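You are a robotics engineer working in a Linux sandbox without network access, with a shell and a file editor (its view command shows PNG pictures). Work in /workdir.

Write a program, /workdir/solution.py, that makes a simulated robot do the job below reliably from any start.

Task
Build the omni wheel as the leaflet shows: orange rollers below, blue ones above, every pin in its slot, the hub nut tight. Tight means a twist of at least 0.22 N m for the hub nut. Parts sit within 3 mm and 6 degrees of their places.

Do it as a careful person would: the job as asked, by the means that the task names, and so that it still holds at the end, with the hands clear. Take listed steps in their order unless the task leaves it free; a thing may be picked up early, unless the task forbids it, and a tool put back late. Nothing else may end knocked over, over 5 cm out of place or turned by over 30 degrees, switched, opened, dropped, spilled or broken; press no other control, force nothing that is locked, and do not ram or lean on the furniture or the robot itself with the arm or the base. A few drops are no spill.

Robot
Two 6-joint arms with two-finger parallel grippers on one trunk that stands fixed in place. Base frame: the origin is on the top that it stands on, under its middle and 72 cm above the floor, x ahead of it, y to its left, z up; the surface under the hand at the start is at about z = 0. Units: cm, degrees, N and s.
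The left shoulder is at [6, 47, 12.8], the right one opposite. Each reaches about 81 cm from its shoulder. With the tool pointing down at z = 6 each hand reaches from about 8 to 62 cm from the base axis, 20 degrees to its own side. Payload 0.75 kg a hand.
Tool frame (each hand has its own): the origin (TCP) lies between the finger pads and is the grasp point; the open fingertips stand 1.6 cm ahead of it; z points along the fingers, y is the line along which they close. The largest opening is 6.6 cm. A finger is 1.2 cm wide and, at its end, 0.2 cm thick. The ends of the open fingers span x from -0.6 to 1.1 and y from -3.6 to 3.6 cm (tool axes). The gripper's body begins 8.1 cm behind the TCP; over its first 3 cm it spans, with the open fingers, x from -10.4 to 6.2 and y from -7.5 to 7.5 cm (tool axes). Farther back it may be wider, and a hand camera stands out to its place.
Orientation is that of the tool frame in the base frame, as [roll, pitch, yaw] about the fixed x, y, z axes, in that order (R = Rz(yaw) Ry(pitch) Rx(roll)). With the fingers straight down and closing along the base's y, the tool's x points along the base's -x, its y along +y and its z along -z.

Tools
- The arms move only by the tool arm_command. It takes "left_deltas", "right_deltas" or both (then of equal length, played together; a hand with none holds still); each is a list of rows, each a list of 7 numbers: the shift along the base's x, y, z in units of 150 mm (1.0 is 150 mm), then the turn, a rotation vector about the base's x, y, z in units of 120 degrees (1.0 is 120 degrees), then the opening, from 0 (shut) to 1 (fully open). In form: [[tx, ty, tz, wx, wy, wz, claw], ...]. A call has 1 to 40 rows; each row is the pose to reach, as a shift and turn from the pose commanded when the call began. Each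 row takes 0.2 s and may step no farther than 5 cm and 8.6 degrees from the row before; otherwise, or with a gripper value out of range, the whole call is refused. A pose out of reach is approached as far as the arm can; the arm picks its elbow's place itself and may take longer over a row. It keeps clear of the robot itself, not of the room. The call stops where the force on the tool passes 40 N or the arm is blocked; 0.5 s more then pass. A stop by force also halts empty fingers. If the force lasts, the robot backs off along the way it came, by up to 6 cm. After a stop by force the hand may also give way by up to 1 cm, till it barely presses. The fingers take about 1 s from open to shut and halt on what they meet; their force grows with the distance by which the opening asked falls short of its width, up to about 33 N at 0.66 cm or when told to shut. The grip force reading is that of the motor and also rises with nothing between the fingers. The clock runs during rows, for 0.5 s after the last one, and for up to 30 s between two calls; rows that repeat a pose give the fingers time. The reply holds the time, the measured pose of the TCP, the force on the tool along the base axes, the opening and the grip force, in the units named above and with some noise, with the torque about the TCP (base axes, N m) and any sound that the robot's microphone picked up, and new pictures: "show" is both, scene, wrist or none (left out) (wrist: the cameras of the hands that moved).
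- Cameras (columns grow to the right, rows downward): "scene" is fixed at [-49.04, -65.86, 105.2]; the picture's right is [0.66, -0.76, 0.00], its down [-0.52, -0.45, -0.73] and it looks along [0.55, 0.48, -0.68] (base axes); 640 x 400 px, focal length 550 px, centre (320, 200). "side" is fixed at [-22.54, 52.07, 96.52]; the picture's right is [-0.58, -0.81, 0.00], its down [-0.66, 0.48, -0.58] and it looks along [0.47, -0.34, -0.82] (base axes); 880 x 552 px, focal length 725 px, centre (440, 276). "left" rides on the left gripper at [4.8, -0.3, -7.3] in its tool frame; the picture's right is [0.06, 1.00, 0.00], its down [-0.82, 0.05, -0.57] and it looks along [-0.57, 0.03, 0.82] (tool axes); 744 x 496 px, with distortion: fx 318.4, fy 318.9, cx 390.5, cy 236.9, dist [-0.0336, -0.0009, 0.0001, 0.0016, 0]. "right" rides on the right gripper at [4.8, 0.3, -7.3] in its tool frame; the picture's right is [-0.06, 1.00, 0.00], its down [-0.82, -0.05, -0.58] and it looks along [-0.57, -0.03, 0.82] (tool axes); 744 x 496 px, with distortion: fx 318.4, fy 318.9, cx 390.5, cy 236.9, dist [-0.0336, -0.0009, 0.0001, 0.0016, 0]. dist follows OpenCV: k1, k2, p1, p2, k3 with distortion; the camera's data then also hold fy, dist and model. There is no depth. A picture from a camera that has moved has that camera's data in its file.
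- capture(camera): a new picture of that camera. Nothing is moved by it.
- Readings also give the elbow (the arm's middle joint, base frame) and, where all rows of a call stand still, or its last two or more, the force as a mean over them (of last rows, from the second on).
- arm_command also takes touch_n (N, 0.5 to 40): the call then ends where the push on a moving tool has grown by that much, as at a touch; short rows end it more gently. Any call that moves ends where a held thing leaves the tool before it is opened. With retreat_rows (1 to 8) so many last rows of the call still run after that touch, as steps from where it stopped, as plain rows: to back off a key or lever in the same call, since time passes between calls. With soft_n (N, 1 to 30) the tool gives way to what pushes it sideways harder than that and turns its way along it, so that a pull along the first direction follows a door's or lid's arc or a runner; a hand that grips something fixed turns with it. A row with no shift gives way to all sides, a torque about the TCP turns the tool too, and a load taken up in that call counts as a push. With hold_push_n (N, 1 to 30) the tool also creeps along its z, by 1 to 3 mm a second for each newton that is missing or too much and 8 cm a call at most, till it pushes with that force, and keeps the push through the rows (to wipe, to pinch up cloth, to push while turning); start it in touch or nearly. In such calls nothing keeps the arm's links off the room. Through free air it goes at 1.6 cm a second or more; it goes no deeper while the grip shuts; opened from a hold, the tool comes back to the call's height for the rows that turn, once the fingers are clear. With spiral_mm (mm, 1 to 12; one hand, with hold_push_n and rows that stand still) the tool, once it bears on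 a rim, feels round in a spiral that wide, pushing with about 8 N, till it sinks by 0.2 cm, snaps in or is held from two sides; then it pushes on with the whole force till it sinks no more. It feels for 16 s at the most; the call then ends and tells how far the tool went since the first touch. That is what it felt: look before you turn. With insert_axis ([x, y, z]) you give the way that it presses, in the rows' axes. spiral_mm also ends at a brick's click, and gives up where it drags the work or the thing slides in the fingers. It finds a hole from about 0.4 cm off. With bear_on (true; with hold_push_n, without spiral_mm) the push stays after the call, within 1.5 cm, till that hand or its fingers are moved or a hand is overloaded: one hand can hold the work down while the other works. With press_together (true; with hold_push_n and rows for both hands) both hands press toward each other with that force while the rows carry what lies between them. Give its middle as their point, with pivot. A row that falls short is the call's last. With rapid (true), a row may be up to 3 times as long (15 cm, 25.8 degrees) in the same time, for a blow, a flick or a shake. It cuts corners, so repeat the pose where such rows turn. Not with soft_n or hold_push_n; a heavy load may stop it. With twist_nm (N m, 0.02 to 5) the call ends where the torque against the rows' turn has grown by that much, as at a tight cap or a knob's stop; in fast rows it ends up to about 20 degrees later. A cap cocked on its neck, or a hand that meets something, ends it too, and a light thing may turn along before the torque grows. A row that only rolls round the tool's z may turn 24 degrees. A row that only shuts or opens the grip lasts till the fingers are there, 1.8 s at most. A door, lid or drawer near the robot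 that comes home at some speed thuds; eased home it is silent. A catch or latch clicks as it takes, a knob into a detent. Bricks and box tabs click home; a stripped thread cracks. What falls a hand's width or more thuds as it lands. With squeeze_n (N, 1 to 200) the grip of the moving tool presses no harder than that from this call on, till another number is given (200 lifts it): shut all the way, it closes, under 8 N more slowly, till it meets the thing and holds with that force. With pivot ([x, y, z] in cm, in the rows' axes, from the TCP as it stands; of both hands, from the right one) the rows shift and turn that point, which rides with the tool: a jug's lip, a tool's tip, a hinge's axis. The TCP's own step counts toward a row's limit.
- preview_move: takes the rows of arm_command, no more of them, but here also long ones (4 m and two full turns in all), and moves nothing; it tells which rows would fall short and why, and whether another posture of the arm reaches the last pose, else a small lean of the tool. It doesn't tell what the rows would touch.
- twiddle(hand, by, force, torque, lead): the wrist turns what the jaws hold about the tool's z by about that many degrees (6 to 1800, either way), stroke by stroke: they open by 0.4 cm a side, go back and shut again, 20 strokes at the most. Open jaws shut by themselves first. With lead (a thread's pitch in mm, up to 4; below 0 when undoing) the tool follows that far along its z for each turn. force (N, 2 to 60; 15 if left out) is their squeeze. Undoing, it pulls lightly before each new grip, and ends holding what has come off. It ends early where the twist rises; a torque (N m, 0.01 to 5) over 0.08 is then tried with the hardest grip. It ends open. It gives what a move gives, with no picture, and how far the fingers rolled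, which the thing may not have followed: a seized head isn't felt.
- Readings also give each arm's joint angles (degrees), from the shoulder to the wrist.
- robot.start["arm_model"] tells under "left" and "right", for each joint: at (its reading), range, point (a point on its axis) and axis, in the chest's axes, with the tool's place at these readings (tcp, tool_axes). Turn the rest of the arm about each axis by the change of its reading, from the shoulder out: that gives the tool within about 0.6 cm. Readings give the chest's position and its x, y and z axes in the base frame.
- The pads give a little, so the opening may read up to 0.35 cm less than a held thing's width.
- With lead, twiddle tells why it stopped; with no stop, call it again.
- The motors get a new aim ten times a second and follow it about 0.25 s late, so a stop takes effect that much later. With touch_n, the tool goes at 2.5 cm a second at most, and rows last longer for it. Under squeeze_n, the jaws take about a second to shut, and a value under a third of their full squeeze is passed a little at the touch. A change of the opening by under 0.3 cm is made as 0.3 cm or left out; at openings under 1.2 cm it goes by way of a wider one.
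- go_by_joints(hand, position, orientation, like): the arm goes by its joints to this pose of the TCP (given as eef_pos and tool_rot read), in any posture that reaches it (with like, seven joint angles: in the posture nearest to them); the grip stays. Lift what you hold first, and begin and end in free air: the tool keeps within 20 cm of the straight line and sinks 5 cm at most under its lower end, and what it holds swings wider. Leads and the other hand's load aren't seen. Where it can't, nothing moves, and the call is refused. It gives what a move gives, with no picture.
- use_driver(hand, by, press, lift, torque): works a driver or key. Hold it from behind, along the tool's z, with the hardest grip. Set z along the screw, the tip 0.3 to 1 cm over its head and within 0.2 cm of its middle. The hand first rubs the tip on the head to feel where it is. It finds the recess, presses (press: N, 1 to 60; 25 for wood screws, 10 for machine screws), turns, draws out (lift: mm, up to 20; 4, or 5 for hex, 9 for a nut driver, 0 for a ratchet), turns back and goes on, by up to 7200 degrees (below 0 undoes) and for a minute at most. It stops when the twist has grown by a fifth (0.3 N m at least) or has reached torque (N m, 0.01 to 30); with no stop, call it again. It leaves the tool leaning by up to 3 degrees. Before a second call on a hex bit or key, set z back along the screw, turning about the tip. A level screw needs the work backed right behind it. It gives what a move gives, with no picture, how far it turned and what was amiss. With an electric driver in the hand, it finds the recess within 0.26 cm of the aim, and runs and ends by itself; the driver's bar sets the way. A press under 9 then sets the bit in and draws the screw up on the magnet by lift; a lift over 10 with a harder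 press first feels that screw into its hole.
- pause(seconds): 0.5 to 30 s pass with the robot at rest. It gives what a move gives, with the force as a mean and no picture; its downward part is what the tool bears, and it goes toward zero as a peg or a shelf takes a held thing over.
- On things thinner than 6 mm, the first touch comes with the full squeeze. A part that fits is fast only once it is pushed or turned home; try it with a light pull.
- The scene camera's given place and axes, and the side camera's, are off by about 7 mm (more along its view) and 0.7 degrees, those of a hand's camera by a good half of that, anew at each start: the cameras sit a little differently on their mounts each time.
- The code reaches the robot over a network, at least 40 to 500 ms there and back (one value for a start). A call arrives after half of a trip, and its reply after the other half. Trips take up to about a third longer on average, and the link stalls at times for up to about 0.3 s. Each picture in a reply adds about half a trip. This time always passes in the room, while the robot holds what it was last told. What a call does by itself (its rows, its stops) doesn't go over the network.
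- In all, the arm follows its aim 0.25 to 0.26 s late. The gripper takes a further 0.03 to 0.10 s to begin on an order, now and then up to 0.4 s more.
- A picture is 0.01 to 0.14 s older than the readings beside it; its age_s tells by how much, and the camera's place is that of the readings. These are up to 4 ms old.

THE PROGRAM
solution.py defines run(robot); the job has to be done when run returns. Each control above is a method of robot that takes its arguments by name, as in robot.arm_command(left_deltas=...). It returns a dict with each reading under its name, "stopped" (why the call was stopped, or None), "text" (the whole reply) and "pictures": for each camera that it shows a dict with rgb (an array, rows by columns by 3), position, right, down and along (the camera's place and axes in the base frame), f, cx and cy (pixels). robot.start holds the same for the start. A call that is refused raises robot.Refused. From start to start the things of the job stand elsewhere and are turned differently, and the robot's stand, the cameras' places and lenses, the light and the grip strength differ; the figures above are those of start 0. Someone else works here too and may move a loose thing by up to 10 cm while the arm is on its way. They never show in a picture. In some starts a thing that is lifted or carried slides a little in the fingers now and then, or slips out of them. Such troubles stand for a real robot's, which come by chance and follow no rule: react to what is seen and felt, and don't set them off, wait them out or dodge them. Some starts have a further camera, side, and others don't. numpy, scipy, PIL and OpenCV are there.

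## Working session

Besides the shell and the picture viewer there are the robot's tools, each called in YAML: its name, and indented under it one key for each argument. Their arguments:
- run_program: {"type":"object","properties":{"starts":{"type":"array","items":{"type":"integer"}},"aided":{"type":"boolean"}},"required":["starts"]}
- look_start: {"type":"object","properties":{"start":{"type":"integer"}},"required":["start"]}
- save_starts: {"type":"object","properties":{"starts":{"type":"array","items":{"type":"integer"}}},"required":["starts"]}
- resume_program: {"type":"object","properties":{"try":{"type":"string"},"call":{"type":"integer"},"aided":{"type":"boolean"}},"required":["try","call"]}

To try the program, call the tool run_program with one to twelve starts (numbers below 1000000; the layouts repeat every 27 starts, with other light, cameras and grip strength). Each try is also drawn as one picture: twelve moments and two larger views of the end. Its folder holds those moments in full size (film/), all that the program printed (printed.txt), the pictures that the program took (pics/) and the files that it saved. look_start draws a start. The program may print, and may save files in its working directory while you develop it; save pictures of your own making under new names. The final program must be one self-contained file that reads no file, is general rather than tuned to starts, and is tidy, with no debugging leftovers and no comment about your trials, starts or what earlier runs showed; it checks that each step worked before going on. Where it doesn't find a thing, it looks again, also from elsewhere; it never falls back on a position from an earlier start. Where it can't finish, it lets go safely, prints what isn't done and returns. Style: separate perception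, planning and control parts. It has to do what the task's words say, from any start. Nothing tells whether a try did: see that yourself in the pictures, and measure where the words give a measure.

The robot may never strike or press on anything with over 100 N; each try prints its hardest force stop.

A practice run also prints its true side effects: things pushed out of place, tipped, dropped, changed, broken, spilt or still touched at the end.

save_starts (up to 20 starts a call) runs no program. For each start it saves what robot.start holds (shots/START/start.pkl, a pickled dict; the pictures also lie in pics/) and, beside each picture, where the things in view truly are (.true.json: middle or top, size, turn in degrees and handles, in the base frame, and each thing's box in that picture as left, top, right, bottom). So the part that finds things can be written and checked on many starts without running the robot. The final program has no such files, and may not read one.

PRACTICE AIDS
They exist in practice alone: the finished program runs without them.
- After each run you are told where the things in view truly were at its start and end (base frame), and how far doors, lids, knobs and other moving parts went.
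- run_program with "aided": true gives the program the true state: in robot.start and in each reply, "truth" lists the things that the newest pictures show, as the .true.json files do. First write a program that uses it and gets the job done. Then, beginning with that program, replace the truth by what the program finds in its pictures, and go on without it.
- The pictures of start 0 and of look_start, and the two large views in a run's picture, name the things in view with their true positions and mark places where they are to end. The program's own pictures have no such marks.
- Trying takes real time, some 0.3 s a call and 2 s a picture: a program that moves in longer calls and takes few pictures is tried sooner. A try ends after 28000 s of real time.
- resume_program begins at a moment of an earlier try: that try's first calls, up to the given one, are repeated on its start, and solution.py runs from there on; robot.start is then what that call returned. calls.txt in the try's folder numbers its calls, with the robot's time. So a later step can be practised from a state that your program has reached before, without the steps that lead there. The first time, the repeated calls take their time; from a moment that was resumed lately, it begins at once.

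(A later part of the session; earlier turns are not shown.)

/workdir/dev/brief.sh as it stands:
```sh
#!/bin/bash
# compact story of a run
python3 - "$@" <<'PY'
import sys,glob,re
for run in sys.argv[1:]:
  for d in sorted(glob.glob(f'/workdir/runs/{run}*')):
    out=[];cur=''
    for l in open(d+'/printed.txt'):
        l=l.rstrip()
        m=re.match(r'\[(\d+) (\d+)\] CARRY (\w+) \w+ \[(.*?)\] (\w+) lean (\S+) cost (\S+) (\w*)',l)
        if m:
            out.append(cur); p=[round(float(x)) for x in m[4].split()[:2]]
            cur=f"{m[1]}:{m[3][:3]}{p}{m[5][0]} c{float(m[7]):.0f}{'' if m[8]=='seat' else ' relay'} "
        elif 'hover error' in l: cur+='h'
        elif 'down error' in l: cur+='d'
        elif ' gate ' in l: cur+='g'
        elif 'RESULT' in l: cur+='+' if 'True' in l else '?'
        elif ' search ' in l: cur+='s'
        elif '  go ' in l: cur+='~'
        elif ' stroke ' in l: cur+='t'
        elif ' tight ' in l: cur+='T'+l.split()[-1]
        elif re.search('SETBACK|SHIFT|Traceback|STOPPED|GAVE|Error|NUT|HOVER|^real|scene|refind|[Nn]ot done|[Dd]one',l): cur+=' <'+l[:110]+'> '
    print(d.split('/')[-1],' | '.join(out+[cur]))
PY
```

run_program:
  starts: [0,1,2,3,5,6,7,8]

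```text
start 0: the program ran to its end; ended at 746 s after 368 calls; force stops 0; side effects: none; picture: runs/021_start0/film.png
truly, at the start (base frame, cm): wheel hub middle [30.4, 8.0, 4.0], turned -170.0 degrees; middle plate middle [40.2, 53.3, 2.2], turned -69.0 degrees; cover plate middle [22.5, -36.1, 1.1], turned -20.0 degrees; roller middle [47.4, 4.0, 1.1], turned 135.0 degrees; roller middle [19.7, 20.3, 1.1], turned -154.0 degrees; roller middle [14.3, 8.4, 1.1], turned 82.0 degrees; roller middle [47.5, 14.0, 1.1], turned 16.0 degrees; roller middle [45.9, 26.7, 1.1], turned 135.0 degrees; roller middle [5.4, 31.8, 1.1], turned -58.0 degrees; roller middle [44.6, -2.6, 1.1], turned 38.0 degrees; roller middle [26.5, 18.9, 1.3], turned -10.0 degrees; roller middle [37.7, -5.9, 1.7], turned -95.0 degrees; roller middle [18.1, -9.5, 1.1], turned 6.0 degrees; roller middle [14.5, 0.9, 1.1], turned -55.0 degrees; roller middle [35.9, -23.5, 1.1], turned 162.0 degrees; hub nut middle [12.4, -16.0, 0.8], turned 50.0 degrees
truly, at the end (base frame, cm): wheel hub middle [30.4, 7.9, 4.0], turned 128.0 degrees; middle plate middle [30.4, 8.0, 3.9], turned -112.0 degrees; cover plate middle [30.4, 8.0, 5.3], turned 8.0 degrees; roller middle [27.2, 12.0, 1.5], turned 38.0 degrees; roller middle [25.2, 7.3, 1.5], turned 98.0 degrees; roller middle [28.4, 3.1, 1.5], turned -22.0 degrees; roller middle [33.6, 3.9, 1.5], turned 38.0 degrees; roller middle [35.5, 8.7, 1.5], turned 98.0 degrees; roller middle [32.3, 12.8, 1.5], turned 158.0 degrees; roller middle [29.6, 13.1, 4.0], turned 8.0 degrees; roller middle [34.4, 11.2, 4.0], turned -52.0 degrees; roller middle [25.6, 10.0, 4.0], turned -112.0 degrees; roller middle [31.2, 2.8, 4.0],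 turned 8.0 degrees; roller middle [35.2, 6.1, 4.0], turned -112.0 degrees; roller middle [26.3, 4.8, 4.0], turned 128.0 degrees; hub nut middle [30.4, 7.9, 7.2], turned -40.0 degrees
roke 0.4 -0.5 0.06 3.89
[347 710]   stroke 155.0 154.0 0.08 3.89
[352 717]    #164 wheel cover  sup 0.81 n 340 moved [-0.02  0.03 -0.03  0.08  0.   -0.18]
[352 717]    #165 refit hub nu sup 0.67 n 167 moved [ 0.01 -0.06 -0.12  0.28 -0.04  0.  ]
[352 717]   RESULT True [ 0.01 -0.06  0.13  0.28 -0.04  0.  ]
[354 722]   stroke -0.1 -0.9 -0.02 3.89
[355 724]   stroke 155.0 153.9 0.03 3.89
[360 731]    #166 wheel cover  sup 0.80 n 340 moved [ 0.01 -0.04  0.03 -0.11  0.01  0.32]
[360 731]    #167 refit hub nu sup 0.64 n 152 moved [ 0.05 -0.04 -0.16  0.33 -1.02  0.  ]
[360 731]   RESULT True [ 0.05 -0.04 -0.02  0.33 -1.02  0.  ]
[362 736]   stroke 0.05 -2.0 0.42 3.89
[363 737]   tight 8.0 0.3 0.48
[367 742]    #168 wheel cover  sup 0.82 n 427 moved [ 0.13 -0.13  0.01  0.14  0.11  0.45]
[367 742]    #169 refit hub nu sup 0.64 n 104 moved [-0.01 -0.11 -0.03 -2.28 -1.86 -0.02]
[367 742]   RESULT True [-0.01 -0.11 -0.05 -2.28 -1.86  0.  ]
Done: the wheel is built and its nut is tight.
real 1279
=================================================================================================================================================================================================================================================================================================================================================================================================================================================================================================================================================================================================================================================================================================================================================================================================================================================================================================================================================================================================================================================================================================================================================================================================================================================================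===========================================================================================================================================================================================================================================================================================

start 1: the program ran to its end; ended at 809 s after 386 calls; force stops 0; side effects: none; picture: runs/021_start1/film.png
truly, at the start (base frame, cm): wheel hub middle [19.2, -1.3, 3.9], turned -13.0 degrees; middle plate middle [33.3, 43.3, 2.2], turned -171.0 degrees; cover plate middle [21.7, -41.4, 1.1], turned -91.0 degrees; roller middle [41.6, 12.8, 1.1], turned 108.0 degrees; roller middle [14.8, 11.8, 1.1], turned 43.0 degrees; roller middle [53.0, 14.6, 1.1], turned -138.0 degrees; roller middle [52.7, 29.6, 1.1], turned -11.0 degrees; roller middle [45.5, 4.1, 1.1], turned 7.0 degrees; roller middle [16.0, 19.5, 1.1], turned 35.0 degrees; roller middle [45.5, -13.5, 1.1], turned 149.0 degrees; roller middle [44.9, -6.2, 1.1], turned 164.0 degrees; roller middle [17.6, -22.1, 1.1], turned -149.0 degrees; roller middle [33.6, 8.2, 1.3], turned -24.0 degrees; roller middle [32.6, -3.0, 1.3], turned -92.0 degrees; roller middle [32.6, -36.2, 1.1], turned 116.0 degrees; hub nut middle [55.0, -40.1, 0.8], turned 4.0 degrees
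truly, at the end (base frame, cm): wheel hub middle [18.9, -1.8, 3.9], turned 97.0 degrees; middle plate middle [18.9, -1.8, 3.8], turned -84.0 degrees; cover plate middle [18.9, -1.8, 5.3], turned 36.0 degrees; roller middle [19.5, -6.9, 1.4], turned -173.0 degrees; roller middle [14.9, -4.9, 1.3], turned 127.0 degrees; roller middle [23.7, -3.8, 1.5], turned 67.0 degrees; roller middle [14.2, 0.2, 1.3], turned 67.0 degrees; roller middle [23.1, 1.3, 1.5], turned 127.0 degrees; roller middle [18.3, 3.4, 1.4], turned -173.0 degrees; roller middle [15.8, 2.3, 3.9], turned -144.0 degrees; roller middle [21.9, -6.0, 4.0], turned -144.0 degrees; roller middle [16.9, -6.6, 3.9], turned -24.0 degrees; roller middle [13.8, -2.4, 3.9], turned 97.0 degrees; roller middle [24.0, -1.3, 4.1], turned 96.0 degrees; roller middle [21.0, 2.9, 4.0], turned 156.0 degrees; hub nut middle [18.8, -1.8, 7.1], turned 71.0 degrees
9 moved [-0.   -0.01 -0.14  0.58 -0.76  0.  ]
[366 767]   RESULT True [ 0.   -0.01  0.08  0.58 -0.76  0.  ]
[368 772]   stroke 0.15 -0.7 0.05 3.85
[369 774]   stroke 155.0 153.9 0.07 3.83
[374 781]    #161 wheel cover  sup 0.76 n 303 moved [-0.07 -0.01  0.   -0.    0.09 -0.32]
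[374 781]    #162 refit hub nu sup 0.62 n 126 moved [ 0.11 -0.04 -0.02  0.45 -2.54  0.  ]
[374 781]   RESULT True [ 0.11 -0.04  0.06  0.45 -2.54  0.  ]
[377 788]   stroke 0.2 -0.9 0.15 3.83
[378 790]   stroke 155.0 153.3 0.36 3.83
[379 792]   tight 8.0 0.5 0.36
[380 793]   tight 14.0 1.6 0.4
[381 795]   tight 20.0 2.6 0.47
[385 804]    #163 wheel cover  sup 0.24 n 491 moved [-0.15  0.02  0.03 -0.37  0.01  1.79]
[385 804]    #164 refind cover  sup 0.78 n 443 moved [ -0.14   0.02  -0.02   0.16   0.29 -10.27]
[385 804]    #165 refit hub nu sup 0.63 n 104 moved [ 0.02  0.01 -0.03  0.32 -0.3   0.  ]
[385 804]   RESULT True [ 0.02  0.01  0.02  0.32 -0.3   0.  ]
Done: the wheel is built and its nut is tight.
real 1372
============================================================================================================================================================================================================================================================================================================================================================================================================================================================================================================================================================================================================================================================================================================================================================================================================================================================================================================================================================================================================================================================================================================================================================================================================================================================================================================================================================================================================================================================================================================================================================

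start 2: the program ran to its end; ended at 784 s after 354 calls; force stops 0; side effects: none; picture: runs/021_start2/film.png
truly, at the start (base frame, cm): wheel hub middle [32.5, -2.2, 4.0], turned 21.0 degrees; middle plate middle [35.7, 46.6, 2.2], turned -4.0 degrees; cover plate middle [25.9, -39.5, 1.1], turned -98.0 degrees; roller middle [45.0, 22.5, 1.1], turned -173.0 degrees; roller middle [6.3, 13.7, 1.1], turned 94.0 degrees; roller middle [46.3, -7.7, 1.1], turned 109.0 degrees; roller middle [39.8, 33.5, 1.1], turned -93.0 degrees; roller middle [10.9, 1.3, 1.1], turned -178.0 degrees; roller middle [46.0, 12.8, 1.1], turned -120.0 degrees; roller middle [45.7, -16.1, 1.1], turned -152.0 degrees; roller middle [13.1, -24.9, 1.1], turned 3.0 degrees; roller middle [46.1, -24.4, 1.1], turned 40.0 degrees; roller middle [47.2, 0.5, 1.1], turned -83.0 degrees; roller middle [12.1, -12.8, 1.1], turned 169.0 degrees; roller middle [16.8, -7.1, 1.1], turned 54.0 degrees; hub nut middle [49.4, -34.6, 0.8], turned -170.0 degrees
truly, at the end (base frame, cm): wheel hub middle [32.2, -1.8, 4.0], turned -49.0 degrees; middle plate middle [32.2, -1.9, 3.9], turned -50.0 degrees; cover plate middle [32.3, -1.8, 5.3], turned -170.0 degrees; roller middle [28.8, 2.1, 1.5], turned -139.0 degrees; roller middle [35.6, -5.7, 1.5], turned 41.0 degrees; roller middle [30.5, -6.7, 1.5], turned -19.0 degrees; roller middle [33.9, 3.0, 1.5], turned 161.0 degrees; roller middle [27.1, -2.8, 1.5], turned 101.0 degrees; roller middle [37.3, -0.8, 1.5], turned 101.0 degrees; roller middle [36.1, 1.6, 4.0], turned 131.0 degrees; roller middle [27.3, -0.2, 4.0], turned -109.0 degrees; roller middle [33.2, -6.9, 4.0], turned 10.0 degrees; roller middle [37.2, -3.5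, 4.0], turned -109.0 degrees; roller middle [28.3, -5.3, 4.0], turned 131.0 degrees; roller middle [31.3, 3.2, 4.0], turned 11.0 degrees; hub nut middle [32.2, -1.8, 7.2], turned 99.0 degrees
troke 0.1 -0.4 0.03 3.84
[332 742]   stroke 155.0 154.6 0.07 3.84
[337 749]    #153 wheel cover  sup 0.73 n 305 moved [-0.01  0.09  0.   -0.03  0.03 -0.49]
[337 749]    #154 refit hub nu sup 0.63 n 167 moved [-0.04 -0.02 -0.11  1.08  0.16 -0.  ]
[337 749]   RESULT True [-0.04 -0.03  0.09  1.08  0.16  0.  ]
[339 754]   stroke 0.1 -0.6 -0.01 3.88
[340 757]   stroke 155.0 154.6 0.04 3.88
[345 765]    #155 wheel cover  sup 0.74 n 300 moved [-0.02  0.07 -0.06  0.07 -0.03 -0.94]
[345 765]    #156 refit hub nu sup 0.63 n 125 moved [ 0.04  0.03 -0.06  1.67 -1.63 -0.  ]
[345 765]   RESULT True [ 0.04  0.03  0.04  1.67 -1.63  0.  ]
[348 772]   stroke 0.25 -1.8 0.43 3.88
[349 774]   tight 8.0 0.4 0.51
[353 779]    #157 wheel cover  sup 0.76 n 496 moved [-0.02  0.19  0.05 -0.06  0.05 -6.99]
[353 779]    #158 refit hub nu sup 0.59 n 104 moved [-0.03  0.09 -0.08  2.45 -0.    0.01]
[353 779]   RESULT True [-0.03  0.09 -0.05  2.45 -0.    0.  ]
Done: the wheel is built and its nut is tight.
real 1326
========================================================================================================================================================================================================================================================================================================================================================================================================================================================================================================================================================================================================================================================================================================================================================================================================================================================================================================================================================================================================================================================================================================================================================================================================================================================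====================================================================================================================================================================================================================================================================================================

start 3: the program ran to its end; ended at 831 s after 400 calls; force stops 0; side effects: none; picture: runs/021_start3/film.png
truly, at the start (base frame, cm): wheel hub middle [16.7, 7.2, 4.0], turned -81.0 degrees; middle plate middle [41.6, 48.8, 2.2], turned 121.0 degrees; cover plate middle [28.2, -35.7, 1.1], turned -46.0 degrees; roller middle [41.5, 16.5, 1.1], turned -30.0 degrees; roller middle [40.5, 27.6, 1.1], turned -28.0 degrees; roller middle [41.7, -2.1, 1.1], turned -45.0 degrees; roller middle [32.2, 8.8, 1.3], turned 72.0 degrees; roller middle [11.0, 26.2, 1.1], turned 107.0 degrees; roller middle [11.9, 20.4, 1.1], turned 175.0 degrees; roller middle [41.9, 9.7, 1.1], turned 61.0 degrees; roller middle [4.4, -9.1, 1.1], turned -38.0 degrees; roller middle [28.9, 1.0, 1.3], turned 115.0 degrees; roller middle [33.1, -19.5, 1.9], turned -74.0 degrees; roller middle [43.4, -21.5, 1.1], turned 164.0 degrees; roller middle [40.8, -13.6, 1.1], turned -151.0 degrees; hub nut middle [55.3, -31.1, 0.8], turned -44.0 degrees
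truly, at the end (base frame, cm): wheel hub middle [16.2, 7.0, 4.0], turned 67.0 degrees; middle plate middle [16.3, 7.0, 3.8], turned -113.0 degrees; cover plate middle [16.3, 7.0, 5.3], turned 126.0 degrees; roller middle [18.3, 11.7, 1.5], turned 157.0 degrees; roller middle [13.3, 11.1, 1.3], turned 37.0 degrees; roller middle [19.4, 2.9, 1.5], turned 38.0 degrees; roller middle [11.2, 6.4, 1.3], turned 97.0 degrees; roller middle [21.4, 7.6, 1.6], turned -83.0 degrees; roller middle [14.3, 2.3, 1.4], turned -23.0 degrees; roller middle [12.2, 3.9, 3.9], turned 127.0 degrees; roller middle [20.4, 10.0, 4.1], turned 127.0 degrees; roller middle [16.9, 1.9, 4.0], turned -173.0 degrees; roller middle [20.9, 4.9, 4.2], turned 67.0 degrees; roller middle [15.7, 12.1, 4.0], turned 7.0 degrees; roller middle [11.5, 9.0, 3.9], turned 67.0 degrees; hub nut middle [16.1, 7.0, 7.2], turned 77.0 degrees
1.88 -0.01  0.01]
[379 786]   RESULT True [ 0.09  0.07  0.07  1.88 -0.01  0.  ]
[382 793]   stroke 0.35 -0.5 0.1 3.9
[383 796]   stroke 155.0 154.3 0.01 3.9
[388 803]    #171 wheel cover  sup 0.76 n 350 moved [-0.12  0.04  0.02  0.14  0.12 -2.57]
[388 803]    #172 refit hub nu sup 0.56 n 124 moved [ 0.02 -0.01 -0.05 -0.02  1.33  0.01]
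[388 803]   RESULT True [ 0.03 -0.01  0.02 -0.02  1.33  0.  ]
[390 807]   stroke 0.15 -1.1 0.24 3.82
[391 809]   tight 8.0 0.9 0.28
[392 811]   tight 14.0 1.8 0.4
[393 812]   tight 20.0 3.3 0.4
[394 815]   stroke 155.0 152.4 0.66 3.82
[395 817]   tight 8.0 0.4 0.45
[399 826]    #173 wheel cover  sup 0.22 n 414 moved [-0.15 -0.01 -0.04 -0.16 -1.14 -0.66]
[399 826]    #174 refind cover  sup 0.74 n 465 moved [ -0.17  -0.    -0.     0.34  -0.05 -18.96]
[399 826]    #175 refit hub nu sup 0.62 n 104 moved [-0.08 -0.04 -0.11 -1.71  0.39 -0.01]
[399 826]   RESULT True [-0.08 -0.04 -0.09 -1.71  0.39  0.  ]
Done: the wheel is built and its nut is tight.
real 1369
============================================================================================================================================================================================================================================================================================================================================================================================================================================================================================================================================================================================================================================================================================================================================================================================================================================================================================================================================================================================================================================================================================================================================================================================================================================================================================================================================================================================================================================================================================================================================================

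start 5: the program ran to its end; ended at 900 s after 432 calls; force stops 0; side effects: none; picture: runs/021_start5/film.png
truly, at the start (base frame, cm): wheel hub middle [31.9, 10.0, 4.0], turned -90.0 degrees; middle plate middle [39.3, 50.0, 2.2], turned 48.0 degrees; cover plate middle [13.2, -18.0, 1.1], turned 131.0 degrees; roller middle [26.9, 20.9, 1.2], turned -134.0 degrees; roller middle [17.3, 35.1, 1.1], turned -66.0 degrees; roller middle [6.7, 18.0, 1.1], turned 12.0 degrees; roller middle [15.2, 11.9, 1.1], turned 82.0 degrees; roller middle [24.9, 33.5, 1.3], turned -5.0 degrees; roller middle [45.2, -1.4, 1.1], turned 55.0 degrees; roller middle [46.4, -16.3, 1.1], turned 142.0 degrees; roller middle [44.8, 24.5, 1.1], turned -179.0 degrees; roller middle [52.2, -8.5, 1.1], turned 22.0 degrees; roller middle [18.3, 4.9, 1.1], turned -152.0 degrees; roller middle [51.1, -33.0, 1.1], turned -144.0 degrees; roller middle [40.9, -30.3, 1.1], turned -171.0 degrees; hub nut middle [37.7, -22.6, 0.8], turned 2.0 degrees
truly, at the end (base frame, cm): wheel hub middle [32.7, 9.8, 4.0], turned 166.0 degrees; middle plate middle [32.7, 9.7, 3.9], turned -74.0 degrees; cover plate middle [32.6, 9.7, 5.3], turned 46.0 degrees; roller middle [36.2, 13.4, 1.5], turned 136.0 degrees; roller middle [37.7, 8.5, 1.5], turned -104.0 degrees; roller middle [29.1, 6.1, 1.5], turned -44.0 degrees; roller middle [31.2, 14.6, 1.5], turned 16.0 degrees; roller middle [34.1, 4.8, 1.5], turned -164.0 degrees; roller middle [27.7, 11.0, 1.5], turned -104.0 degrees; roller middle [29.0, 13.3, 4.0], turned 46.0 degrees; roller middle [36.4, 6.1, 4.0], turned 46.0 degrees; roller middle [31.4, 4.7, 4.0], turned 166.0 degrees; roller middle [37.6, 11.2, 4.0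], turned 106.0 degrees; roller middle [34.0, 14.7, 4.0], turned 166.0 degrees; roller middle [27.7, 8.4, 4.0], turned 106.0 degrees; hub nut middle [32.7, 9.8, 7.2], turned -83.0 degrees
]
[414 867]    #171 refit hub nu sup 0.63 n 167 moved [-0.03  0.08 -0.11  0.47  0.08  0.  ]
[414 867]   RESULT True [-0.03  0.08  0.11  0.47  0.08  0.  ]
[416 872]   stroke 0.05 -0.7 0.08 3.83
[417 874]   stroke 155.0 154.4 0.03 3.83
[422 881]    #172 wheel cover  sup 0.78 n 327 moved [-0.02 -0.01  0.   -0.06 -0.08  0.04]
[422 881]    #173 refit hub nu sup 0.57 n 125 moved [ 0.   -0.01 -0.05 -0.83  0.28  0.  ]
[422 881]   RESULT True [ 0.   -0.01  0.05 -0.83  0.28  0.  ]
[424 886]   stroke 0.1 -1.8 0.35 3.83
[425 887]   tight 8.0 0.9 0.36
[426 889]   tight 14.0 2.7 0.26
[427 891]   tight 20.0 4.1 0.51
[431 896]    #174 wheel cover  sup 0.30 n 360 moved [-0.07 -0.09 -0.37  0.13  0.19 -0.06]
[431 896]    #175 refind cover  sup 0.79 n 446 moved [ 0.06 -0.21 -0.01  0.6   0.12 20.79]
[431 896]    #176 refit hub nu sup 0.62 n 131 moved [ 0.09  0.04 -0.02  0.2  -0.61  0.  ]
[431 896]   RESULT True [ 0.09  0.04  0.03  0.2  -0.61  0.  ]
Done: the wheel is built and its nut is tight.
real 1444
=============================================================================================================================================================================================================================================================================================================================================================================================================================================================================================================================================================================================================================================================================================================================================================================================================================================================================================================================================================================================================================================================================================================================================================================================================================================================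===============================================================================================================================================================================================================================================================================================

start 6: the program ran to its end; ended at 863 s after 409 calls; force stops 0; side effects: none; picture: runs/021_start6/film.png
truly, at the start (base frame, cm): wheel hub middle [30.5, 9.3, 4.0], turned -89.0 degrees; middle plate middle [35.1, 55.6, 2.2], turned 161.0 degrees; cover plate middle [19.5, -28.1, 1.1], turned 54.0 degrees; roller middle [13.8, 18.5, 1.1], turned -72.0 degrees; roller middle [50.4, 30.4, 1.1], turned 127.0 degrees; roller middle [32.4, 44.8, 1.1], turned 174.0 degrees; roller middle [16.4, 30.2, 1.1], turned 19.0 degrees; roller middle [18.7, 40.7, 1.1], turned 51.0 degrees; roller middle [37.5, 34.5, 1.7], turned -90.0 degrees; roller middle [44.9, -13.7, 1.1], turned -125.0 degrees; roller middle [59.9, -26.7, 1.1], turned -19.0 degrees; roller middle [44.6, -33.8, 1.1], turned 105.0 degrees; roller middle [17.7, 9.7, 1.1], turned 43.0 degrees; roller middle [43.8, 8.4, 1.1], turned -86.0 degrees; roller middle [47.3, -23.9, 1.1], turned -150.0 degrees; hub nut middle [45.9, -5.7, 0.8], turned 32.0 degrees
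truly, at the end (base frame, cm): wheel hub middle [30.4, 9.4, 4.0], turned -148.0 degrees; middle plate middle [30.4, 9.4, 3.9], turned 93.0 degrees; cover plate middle [30.4, 9.4, 5.3], turned -147.0 degrees; roller middle [35.0, 7.0, 1.5], turned -118.0 degrees; roller middle [26.0, 6.7, 1.5], turned 122.0 degrees; roller middle [30.1, 14.6, 1.5], turned -178.0 degrees; roller middle [25.8, 11.9, 1.5], turned -118.0 degrees; roller middle [30.6, 4.2, 1.5], turned 2.0 degrees; roller middle [34.7, 12.2, 1.5], turned 122.0 degrees; roller middle [33.3, 5.1, 4.0], turned -147.0 degrees; roller middle [25.2, 9.2, 4.0], turned -87.0 degrees; roller middle [28.1, 4.8, 4.0], turned -27.0 degrees; roller middle [35.6, 9.8, 4.0], turned -87.0 degrees; roller middle [32.7, 14.1, 4.0], turned 153.0 degrees; roller middle [27.5, 13.8, 4.0], turned -147.0 degrees; hub nut middle [30.4, 9.4, 7.2], turned -48.0 degrees
oke -0.15 -0.7 -0.03 3.84
[387 823]   stroke 155.0 154.1 0.08 3.84
[392 830]    #174 wheel cover  sup 0.75 n 295 moved [-0.04 -0.   -0.    0.02  0.05 -0.34]
[392 830]    #175 refit hub nu sup 0.56 n 166 moved [-0.01  0.05 -0.16  0.7   0.13 -0.  ]
[392 830]   RESULT True [-0.01  0.05  0.06  0.7   0.13  0.  ]
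[395 838]   stroke 0.35 -0.5 -0.02 3.87
[396 840]   stroke 155.0 154.4 0.01 3.85
[401 848]    #176 wheel cover  sup 0.75 n 298 moved [-0.    0.03  0.01 -0.05 -0.04 -0.33]
[401 848]    #177 refit hub nu sup 0.57 n 123 moved [-0.01  0.13 -0.2   2.56  0.37 -0.  ]
[401 848]   RESULT True [-0.01  0.13 -0.14  2.56  0.37  0.  ]
[403 852]   stroke 0.0 -2.6 0.48 3.87
[404 854]   tight 8.0 0.1 0.44
[408 859]    #178 wheel cover  sup 0.76 n 439 moved [-0.01 -0.07 -0.01  0.52 -0.2   6.38]
[408 859]    #179 refit hub nu sup 0.64 n 93 moved [ 0.   -0.13 -0.08 -4.02 -0.43 -0.  ]
[408 859]   RESULT True [ 0.   -0.13 -0.22 -4.02 -0.43  0.  ]
Done: the wheel is built and its nut is tight.
real 1407
============================================================================================================================================================================================================================================================================================================================================================================================================================================================================================================================================================================================================================================================================================================================================================================================================================================================================================================================================================================================================================================================================================================================================================================================================================================================================================================================================================================================================================================================================================================================================================

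start 7: the program ran to its end; ended at 709 s after 366 calls; force stops 0; side effects: none; picture: runs/021_start7/film.png
truly, at the start (base frame, cm): wheel hub middle [25.8, 1.0, 4.0], turned 10.0 degrees; middle plate middle [35.6, 45.6, 2.2], turned 111.0 degrees; cover plate middle [28.0, -40.4, 1.1], turned 167.0 degrees; roller middle [39.9, 29.5, 1.1], turned 41.0 degrees; roller middle [5.0, 9.9, 1.1], turned 108.0 degrees; roller middle [22.5, 35.9, 1.1], turned -18.0 degrees; roller middle [28.4, 30.7, 1.3], turned -88.0 degrees; roller middle [7.0, 20.6, 1.1], turned -120.0 degrees; roller middle [40.2, 16.0, 1.1], turned 169.0 degrees; roller middle [11.7, -2.4, 1.1], turned 91.0 degrees; roller middle [5.8, -11.7, 1.1], turned -70.0 degrees; roller middle [40.0, 8.8, 1.1], turned 1.0 degrees; roller middle [41.1, -18.9, 1.1], turned 146.0 degrees; roller middle [30.0, -26.6, 1.5], turned 1.0 degrees; roller middle [40.5, -5.2, 1.1], turned -43.0 degrees; hub nut middle [43.5, -33.8, 0.8], turned -97.0 degrees
truly, at the end (base frame, cm): wheel hub middle [25.8, 1.2, 4.0], turned -62.0 degrees; middle plate middle [25.8, 1.2, 3.9], turned 58.0 degrees; cover plate middle [25.8, 1.2, 5.3], turned 118.0 degrees; roller middle [30.9, 1.0, 1.5], turned -92.0 degrees; roller middle [23.1, -3.2, 1.5], turned -32.0 degrees; roller middle [28.4, 5.6, 1.5], turned -32.0 degrees; roller middle [28.2, -3.3, 1.5], turned -152.0 degrees; roller middle [23.3, 5.7, 1.5], turned -152.0 degrees; roller middle [20.6, 1.4, 1.5], turned 89.0 degrees; roller middle [25.6, -3.9, 4.0], turned -2.0 degrees; roller middle [21.5, 4.0, 4.0], turned -122.0 degrees; roller middle [30.1, -1.5, 4.0], turned -122.0 degrees; roller middle [21.3, -1.2, 4.0], turned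 118.0 degrees; roller middle [30.3, 3.6, 4.0], turned 118.0 degrees; roller middle [25.9, 6.3, 4.0], turned 178.0 degrees; hub nut middle [25.8, 1.2, 7.2], turned 174.0 degrees
 674]    #165 refit hub nu sup 0.68 n 167 moved [ 0.06 -0.01 -0.14 -0.36 -0.02 -0.  ]
[347 674]   RESULT True [ 0.06 -0.01  0.11 -0.36 -0.02  0.  ]
[349 679]   stroke 0.0 -0.8 0.03 3.82
[350 681]   stroke 155.0 154.3 0.07 3.82
[355 688]    #166 wheel cover  sup 0.82 n 325 moved [-0.01  0.06 -0.   -0.01 -0.05  0.47]
[355 688]    #167 refit hub nu sup 0.62 n 168 moved [ 0.05 -0.03 -0.1  -0.71 -0.44  0.01]
[355 688]   RESULT True [ 0.05 -0.03  0.01 -0.71 -0.44  0.  ]
[358 694]   stroke 0.25 -1.4 0.26 3.83
[359 696]   tight 8.0 0.5 0.38
[360 698]   tight 14.0 1.7 0.41
[361 699]   tight 20.0 3.1 0.43
[365 704]    #168 wheel cover  sup 0.24 n 458 moved [ 0.12 -0.2   0.01 -0.44  0.14  0.43]
[365 704]    #169 refind cover  sup 0.78 n 458 moved [  0.14  -0.22  -0.     0.5    0.09 -14.14]
[365 704]    #170 refit hub nu sup 0.66 n 138 moved [-0.01 -0.05  0.01 -2.23  0.53 -0.01]
[365 704]   RESULT True [-0.01 -0.05  0.02 -2.23  0.53  0.  ]
Done: the wheel is built and its nut is tight.
real 1279
=======================================================================================================================================================================================================================================================================================================================================================================================================================================================================================================================================================================================================================================================================================================================================================================================================================================================================================================================================================================================================================================================================================================================================================================================================================================================================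=====================================================================================================================================================================================================================================================================================

start 8: the program ran to its end; ended at 1562 s after 837 calls; force stops 0; side effects: none; picture: runs/021_start8/film.png
truly, at the start (base frame, cm): wheel hub middle [19.7, 2.3, 4.0], turned -95.0 degrees; middle plate middle [43.0, 46.9, 2.2], turned 49.0 degrees; cover plate middle [33.6, -35.2, 1.1], turned 175.0 degrees; roller middle [20.3, 40.3, 1.1], turned -135.0 degrees; roller middle [44.6, 22.4, 1.1], turned 166.0 degrees; roller middle [33.0, 6.0, 1.3], turned 148.0 degrees; roller middle [9.9, 23.1, 1.1], turned 136.0 degrees; roller middle [35.5, 0.5, 1.3], turned 170.0 degrees; roller middle [37.7, 12.7, 1.3], turned 159.0 degrees; roller middle [45.0, -11.3, 1.1], turned -163.0 degrees; roller middle [52.0, -23.2, 1.1], turned 29.0 degrees; roller middle [37.2, -11.6, 1.7], turned -92.0 degrees; roller middle [11.8, -26.0, 1.1], turned -84.0 degrees; roller middle [13.7, -11.5, 1.1], turned 112.0 degrees; roller middle [44.6, 14.7, 1.1], turned 33.0 degrees; hub nut middle [44.9, -19.3, 0.8], turned 25.0 degrees
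truly, at the end (base frame, cm): wheel hub middle [24.4, 9.9, 4.0], turned -132.0 degrees; middle plate middle [24.4, 9.9, 3.9], turned -12.0 degrees; cover plate middle [24.4, 9.9, 5.3], turned 168.0 degrees; roller middle [25.8, 5.0, 1.5], turned -162.0 degrees; roller middle [29.4, 8.8, 1.5], turned 77.0 degrees; roller middle [19.3, 10.9, 1.5], turned 78.0 degrees; roller middle [22.8, 14.7, 1.5], turned -162.0 degrees; roller middle [20.8, 6.1, 1.5], turned 138.0 degrees; roller middle [25.5, 14.9, 4.0], turned 168.0 degrees; roller middle [20.6, 13.3, 4.0], turned 47.0 degrees; roller middle [19.5, 8.4, 4.0], turned -72.0 degrees; roller middle [23.2, 4.9, 4.0], turned 168.0 degrees; roller middle [28.2, 6.5, 4.0], turned 48.0 degrees; roller middle [29.2, 11.5, 4.0], turned -72.0 degrees; hub nut middle [24.4, 9.9, 7.2], turned -47.0 degrees; roller rest middle [31.9, 29.5, 1.0], turned -90.0 degrees
 hub nut is to be seen
[799 1503]   search hub nut left (30, 3)
[801 1506]   search hub nut left (12, 7)
[803 1509]   search hub nut left (30, 50)
[805 1512]   search hub nut left (55, 38)
[807 1515]   search hub nut left (46, 6)
[807 1515]   search hub nut left (20, 30)
[809 1517]   search hub nut left (38, 28)
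[812 1524]   search hub nut right (30, 3)
[814 1526]   search hub nut right (12, 7)
[816 1530]   search hub nut right (30, 50)
[818 1532]   search hub nut right (55, 38)
[820 1536]   search hub nut right (46, 6)
[820 1536]   search hub nut right (20, 30)
[822 1538]   search hub nut right (38, 28)
[825 1544]   search hub nut left (9, 24)
[827 1546]   search hub nut left (28, 20)
[829 1548]   search hub nut left (48, 21)
[832 1554]   search hub nut right (9, 24)
[834 1557]   search hub nut right (28, 20)
[836 1559]   search hub nut right (48, 21)
[836 1559] SETBACK no hub nut is to be seen
Not done, as no hub nut is to be seen: fitting the hub nut, tightening the nut.
real 2050
============================================================================================================================================================================================================================================================================================================================================================================================================================================================================================================================================================================================================================================================================================================================================================================================================================================================================================================================================================================================================================================================================================================================================================================================================================================================================================================================================================================================================================================================================================================================================================
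```

```bash
cd /workdir && ls && wc -l src/*.py dev/*.py | tail -70 && dev/brief.sh 021 | tail -120
```

```text
dev
old
pics
runs
shots
solution.py
src
start0
tmp
   138 src/40_scene.py
    90 src/50_plan.py
   266 src/55_grasp.py
   161 src/60_hand.py
   198 src/70_crew.py
   182 src/80_build.py
    75 src/82_nut.py
    89 src/85_job.py
    12 src/90_main.py
    35 dev/base0.py
    43 dev/dbg.py
     4 dev/ed.py
    27 dev/kin0.py
    56 dev/lib.py
    47 dev/meas.py
    42 dev/mfit.py
    11 dev/mont.py
    20 dev/syn.py
    18 dev/t1.py
    31 dev/t10.py
     8 dev/t11.py
    28 dev/t12.py
    18 dev/t13.py
    21 dev/t14.py
     7 dev/t15.py
     8 dev/t16.py
    22 dev/t17.py
    18 dev/t18.py
    25 dev/t19.py
    36 dev/t2.py
    25 dev/t20.py
    10 dev/t21.py
    13 dev/t22.py
    12 dev/t23.py
    12 dev/t24.py
    11 dev/t25.py
    11 dev/t26.py
    21 dev/t27.py
    29 dev/t28.py
    13 dev/t29.py
    29 dev/t3.py
    11 dev/t30.py
    21 dev/t31.py
    13 dev/t32.py
    12 dev/t33.py
    12 dev/t34.py
    18 dev/t35.py
     4 dev/t36.py
     8 dev/t37.py
    24 dev/t38.py
    39 dev/t39.py
    11 dev/t4.py
    10 dev/t40.py
    20 dev/t5.py
    38 dev/t6.py
    19 dev/t7.py
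    14 dev/t8.py
    37 dev/t9.py
    34 dev/x_cal.py
    45 dev/x_ctl.py
    39 dev/x_fric.py
    13 dev/x_nut.py
    41 dev/x_nut2.py
    33 dev/x_nut3.py
    18 dev/x_parts.py
    25 dev/x_prev.py
    12 dev/x_roll.py
     6 dev/x_survey.py
    26 dev/x_zig.py
  3294 total
021_start0  <[31 79] scene {'hub': 1, 'mid': 1, 'cov': 1, 'ora': 6, 'blu': 6, 'rac': 4, 'lea': 1}>  | 31:ora[14, 9]r c1 hd+ | 48:ora[20, 20]l c1 hd+ | 64:ora[48, 14]l c2 hd+ | 79:ora[46, 26]l c3 hd+ | 94:ora[47, 4]l c4 hd+ | 110:ora[6, 32]l c12 hd+ | 126:mid[41, 53]l c0 ++++++ <[130 295] SETBACK the middle plate isn't where it was> s | 132:mid[34, 50]l c0 ++++++hgg+ | 151:blu[15, 1]l c1 hd+ | 167:blu[27, 19]l c1 hd+ | 182:blu[36, -24]r c1 hd+ | 198:blu[18, -9]l c2 hd+ | 214:blu[38, -6]r c2 hhd+ | 234:blu[45, -3]r c4 hd+ | 250:cov[23, -36]r c6 ++++++hgg+ | 269:hub[12, -16]r c12 relay  | 281:hub[20, -6]l c3 hg+t+tt+tt+tt+tt+tt+tt+tT0.48+ <Done: the wheel is built and its nut is tight.>  <real 1279> 
021_start1  <[31 76] scene {'hub': 1, 'mid': 1, 'cov': 1, 'ora': 6, 'blu': 6, 'rac': 4, 'lea': 1}>  | 31:ora[16, 19]l c1 ~hd+ | 50:ora[53, 29]l c1 hd+ | 67:ora[15, 12]l c2 hd+ | 82:ora[46, 4]l c5 hd+ | 97:ora[53, 14]l c7 hd+ | 112:ora[42, 13]l c27 relay  | 123:ora[38, -6]r c11  <[127 298] SETBACK the orange roller isn't where it was> s | 130:ora[40, -1]l c12 hd+ | 148:mid[34, 43]l c0 ++++++hhgg+ | 170:blu[33, -36]r c1 hd+ | 187:blu[34, 8]l c1 hd+ | 205:blu[18, -22]r c1 hd+ | 221:blu[33, -3]r c1 hd+ | 236:blu[46, -14]r c1 hd+ | 251:blu[45, -6]r c4 hd+ | 267:cov[22, -42]r c4 ++++++hgg+ | 285:hub[55, -40]r c10  <[285 593] SETBACK there is no clear way>  | 285:hub[55, -40]r c13  <[285 593] SETBACK there is no clear way>  | 285:hub[55, -40]r c16  <[285 593] SETBACK there is no clear way>  | 285:hub[55, -40]r c19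  <[285 593] SETBACK there is no clear way>  | 285:hub[55, -40]r c20 relay  <[285 593] SETBACK there is no clear way>  | 285:hub[55, -40]r c23  <[285 593] SETBACK there is no clear way>  | 285:hub[55, -40]r c24 relay  <[285 593] SETBACK there is no clear way>  | 285:hub[55, -40]r c27 relay  <[285 593] SETBACK there is no clear way>  | 285:hub[55, -40]r c28  <[285 593] SETBACK there is no clear way>  | 285:hub[55, -40]r c30 relay  <[285 593] SETBACK there is no clear way>  | 285:hub[55, -40]r c31 relay  | 296:hub[41, -9]r c3 hg+t+tt+tt+tt+tt+tt+tt+ttT0.36T0.4T0.47 <[385 804]    #164 refind cover  sup 0.78 n 443 moved [ -0.14   0.02  -0.02   0.16   0.29 -10.27]> + <Done: the wheel is built and its nut is tight.>  <real 1372> 
021_start2  <[31 84] scene {'hub': 1, 'mid': 1, 'cov': 1, 'ora': 6, 'blu': 6, 'rac': 4, 'lea': 1}>  | 31:ora[46, -7]r c1  <[34 122] SETBACK the orange roller isn't where it was> s | 36:ora[45, -10]r c1 hd+ | 51:ora[39, 33]l c1 hd+ | 67:ora[44, 23]l c2 hd+ | 84:ora[45, 13]l c2 hd+ | 99:ora[6, 13]l c7 hd+ | 114:ora[11, 1]r c8 hd+ | 131:mid[35, 47]l c2 ++++++hgg+ | 151:blu[17, -7]r c1 hd+ | 167:blu[12, -13]r c1 hd+ | 182:blu[13, -25]r c2 hd+ | 197:blu[46, -24]r c4 hd+ | 214:blu[46, -16]r c4 hd+ | 229:blu[47, 1]l c7 hd+ | 249:cov[26, -40]r c1 ++++++hgg+ | 269:hub[49, -34]r c3 hg+t+tt+tt+tt+tt+tt+tt+tT0.51+ <Done: the wheel is built and its nut is tight.>  <real 1326> 
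021_start3 sssss <[41 125] scene {'hub': 1, 'mid': 1, 'cov': 1, 'ora': 6, 'blu': 6, 'rac': 4, 'lea': 1}>  | 41:ora[32, 9]l c1  <[43 135] SETBACK the orange roller isn't where it was> s | 45:ora[26, 10]l c1 hd+ | 60:ora[12, 20]l c2 hd+ | 75:ora[41, -2]r c3 hd+ | 94:ora[40, 27]l c3 hd+ | 111:ora[41, 16]l c4 hd+ | 126:ora[11, 26]l c10 hd+ | 142:mid[42, 49]l c0 ++++++ <[150 345]    STOPPED arm_command stopped in row 7 (left hand): the held thing left the tool; the commanded pos>  <[150 345] SETBACK the middle plate slipped out of the fingers> s | 152:mid[41, 49]l c3 ++++++hhhhgg+ | 180:blu[29, 1]l c1 hd+ | 197:blu[43, -22]r c1 hd+ | 214:blu[42, 10]l c1 hd+ | 231:blu[41, -14]r c3 hd+ | 251:blu[33, -19]r c7 hd+ | 267:blu[4, -9]r c11 hd+ | 284:cov[28, -36]r c0 ++++++~hhgg+ | 309:hub[55, -31]r c3 hg+t+tt+tt+tt+tt+tt+tt+tT0.28T0.4T0.4tT0.45 <[399 826]    #174 refind cover  sup 0.74 n 465 moved [ -0.17  -0.    -0.     0.34  -0.05 -18.96]> + <Done: the wheel is built and its nut is tight.>  <real 1369> 
021_start5 ~ <[32 79] scene {'hub': 1, 'mid': 1, 'cov': 1, 'ora': 6, 'blu': 6, 'rac': 4, 'lea': 1}>  | 32:ora[15, 12]l c1 hd+ | 50:ora[7, 18]l c2 hd+ | 68:ora[45, -2]r c4 hhd+ | 90:ora[18, 35]l c4 hd+ | 109:ora[25, 33]l c4 hd+ | 128:ora[27, 21]l c9 hd+ | 146:mid[40, 50]l c0 ++++++hgg+ | 165:blu[46, -17]r c2  <[168 378] SETBACK the blue roller isn't where it was> s | 170:blu[18, 5]l c2 hd+ | 187:blu[49, -24]r c2 hd+ | 205:blu[45, 24]l c2 hd+ | 223:blu[41, -30]r c4 hhd+ | 246:blu[51, -34]r c4 hd+ | 265:blu[52, -9]r c16 relay  | 276:blu[14, -6]l c1 hd+ | 295:cov[13, -18]r c7 ~++++++ <[306 660]    STOPPED arm_command stopped in row 4 (right hand): the held thing left the tool; the commanded po> ~ <[306 660] SETBACK the cover plate slipped out of the fingers> s | 308:cov[15, -11]l c2 ++++++hgg+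 | 331:hub[38, -23]r c12 relay  | 343:hub[20, -3]l c3 hg+t+tt+tt+tt+tt+tt+tt+tT0.36T0.26T0.51 <[431 896]    #175 refind cover  sup 0.79 n 446 moved [ 0.06 -0.21 -0.01  0.6   0.12 20.79]> + <Done: the wheel is built and its nut is tight.>  <real 1444> 
021_start6  <[31 82] scene {'hub': 1, 'mid': 1, 'cov': 1, 'ora': 6, 'blu': 6, 'rac': 4, 'lea': 1}>  | 31:ora[14, 18]l c1 hd+ | 46:ora[33, 44]l c1 hdhd+ | 69:ora[17, 30]l c2 hd+ | 86:ora[38, 34]l c3 hd+ | 104:ora[51, 30]l c5 hd+ | 121:ora[19, 40]l c19 relay  | 132:ora[17, 0]l c1 ~hd+ | 151:mid[36, 55]l c0 ++++++ <[155 358] SETBACK the middle plate isn't where it was> s | 157:mid[30, 57]l c0 ++++++hgg+ | 176:blu[18, 9]l c1 hd+ | 191:blu[44, 8]l c1 hd+ | 207:blu[59, -27]r c2 hd+ | 226:blu[44, -34]r c2 hdhd+ | 251:blu[47, -24]r c3 hd+ | 269:blu[45, -14]r c11 hhd+ | 292:cov[19, -28]r c6 ++++++hgg+ | 310:hub[46, -6]r c13 relay  | 321:hub[20, -3]l c3 hg+t+tt+tt+tt+tt+tt+tt+tT0.44+ <Done: the wheel is built and its nut is tight.>  <real 1407> 
021_start7  <[31 73] scene {'hub': 1, 'mid': 1, 'cov': 1, 'ora': 6, 'blu': 6, 'rac': 4, 'lea': 1}>  | 31:ora[7, 21]l c1 hd+ | 47:ora[40, 30]l c1 hd+ | 63:ora[28, 31]l c1 hd+ | 78:ora[40, 16]l c2 hd+ | 93:ora[22, 36]l c3 hd+ | 109:ora[5, 10]l c13 ~hd+ | 125:mid[35, 46]l c0 ++++++ <[129 277] SETBACK the middle plate isn't where it was> s | 131:mid[38, 37]l c0 ++++++hgg+ | 150:blu[40, 9]l c1 hd+ | 167:blu[40, -5]r c1 hd+ | 183:blu[41, -19]r c2 hd+ | 198:blu[12, -2]r c3 hd+ | 214:blu[6, -12]r c7 hd+ | 230:blu[30, -27]r c22 relay  | 241:blu[41, -9]r c4 hd+ | 256:cov[28, -40]r c0 ++++++hhgg+ | 278:hub[43, -34]r c3 hg+t+tt+tt+tt+tt+tt+tt+tT0.38T0.41T0.43 <[365 704]    #169 refind cover  sup 0.78 n 458 moved [  0.14  -0.22  -0.     0.5    0.09 -14.14]> + <Done: the wheel is built and its nut is tight.>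  <real 1279> 
021_start8  <[31 84] scene {'hub': 1, 'mid': 1, 'cov': 1, 'ora': 6, 'blu': 6, 'rac': 4, 'lea': 1}>  | 31:ora[33, 6]l c1 hd+ | 46:ora[38, 13]l c1 hd+ | 61:ora[45, 22]l c1 hd+ | 78:ora[36, 0]r c2 hd+ | 96:ora[10, 23]l c5  <[99 261] SETBACK the orange roller isn't where it was> s | 101:ora[14, 16]l c5 hdhd+ | 123:ora[21, 40]l c8 hd+ | 138:mid[44, 47]l c0 ++++++hhhhgg+ | 162:blu[45, 15]l c1 hd+ | 178:blu[12, -26]r c2 hd+ | 195:blu[14, -11]r c2 hd+ | 211:blu[45, -11]r c4 hhd+ | 233:blu[38, -11]r c5 hd+ | 249:blu[52, -23]r c8 hd+ | 267:cov[34, -35]r c0 ++++++hhhgg+ | 292:hub[45, -19]r c3 hg+t+tt+tt+tt+tt+tt+tt+tT0.31T0.42T0.22 <[380 831]    STOPPED arm_command stopped in row 7 (left hand): the held thing left the tool; the commanded pos> t <[385 839]    #174 refind cover  sup 0.73 n 366 moved [ 1.44  5.46  0.06  0.08  0.55 26.86]> + <[388 848]    STOPPED arm_command stopped in row 8 (left hand): the held thing left the tool; the commanded pos> tt <[395 860]    #177 refind cover  sup 0.71 n 332 moved [ 5.11 -2.64 -0.1   0.95  0.6   4.43]> ? <[397 865] SETBACK the nut isn't on the stud> ssssssssssssssssssss <[436 925] SETBACK no hub nut is to be seen> ssssssssssssssssssss <[476 989] SETBACK no hub nut is to be seen> ssssssssssssssssssss <[516 1052] SETBACK no hub nut is to be seen> ssssssssssssssssssss <[556 1116] SETBACK no hub nut is to be seen> ssssssssssssssssssss <[596 1180] SETBACK no hub nut is to be seen> ssssssssssssssssssss <[636 1243] SETBACK no hub nut is to be seen> ssssssssssssssssssss <[676 1306] SETBACK no hub nut is to be seen> ssssssssssssssssssss <[716 1370] SETBACK no hub nut is to be seen> ssssssssssssssssssss <[756 1433] SETBACK no hub nut is to be seen> ssssssssssssssssssss <[796 1496] SETBACK no hub nut is to be seen> ssssssssssssssssssss <[836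 1559] SETBACK no hub nut is to be seen>  <Not done, as no hub nut is to be seen: fitting the hub nut, tightening the nut.>  <real 2050> 
```

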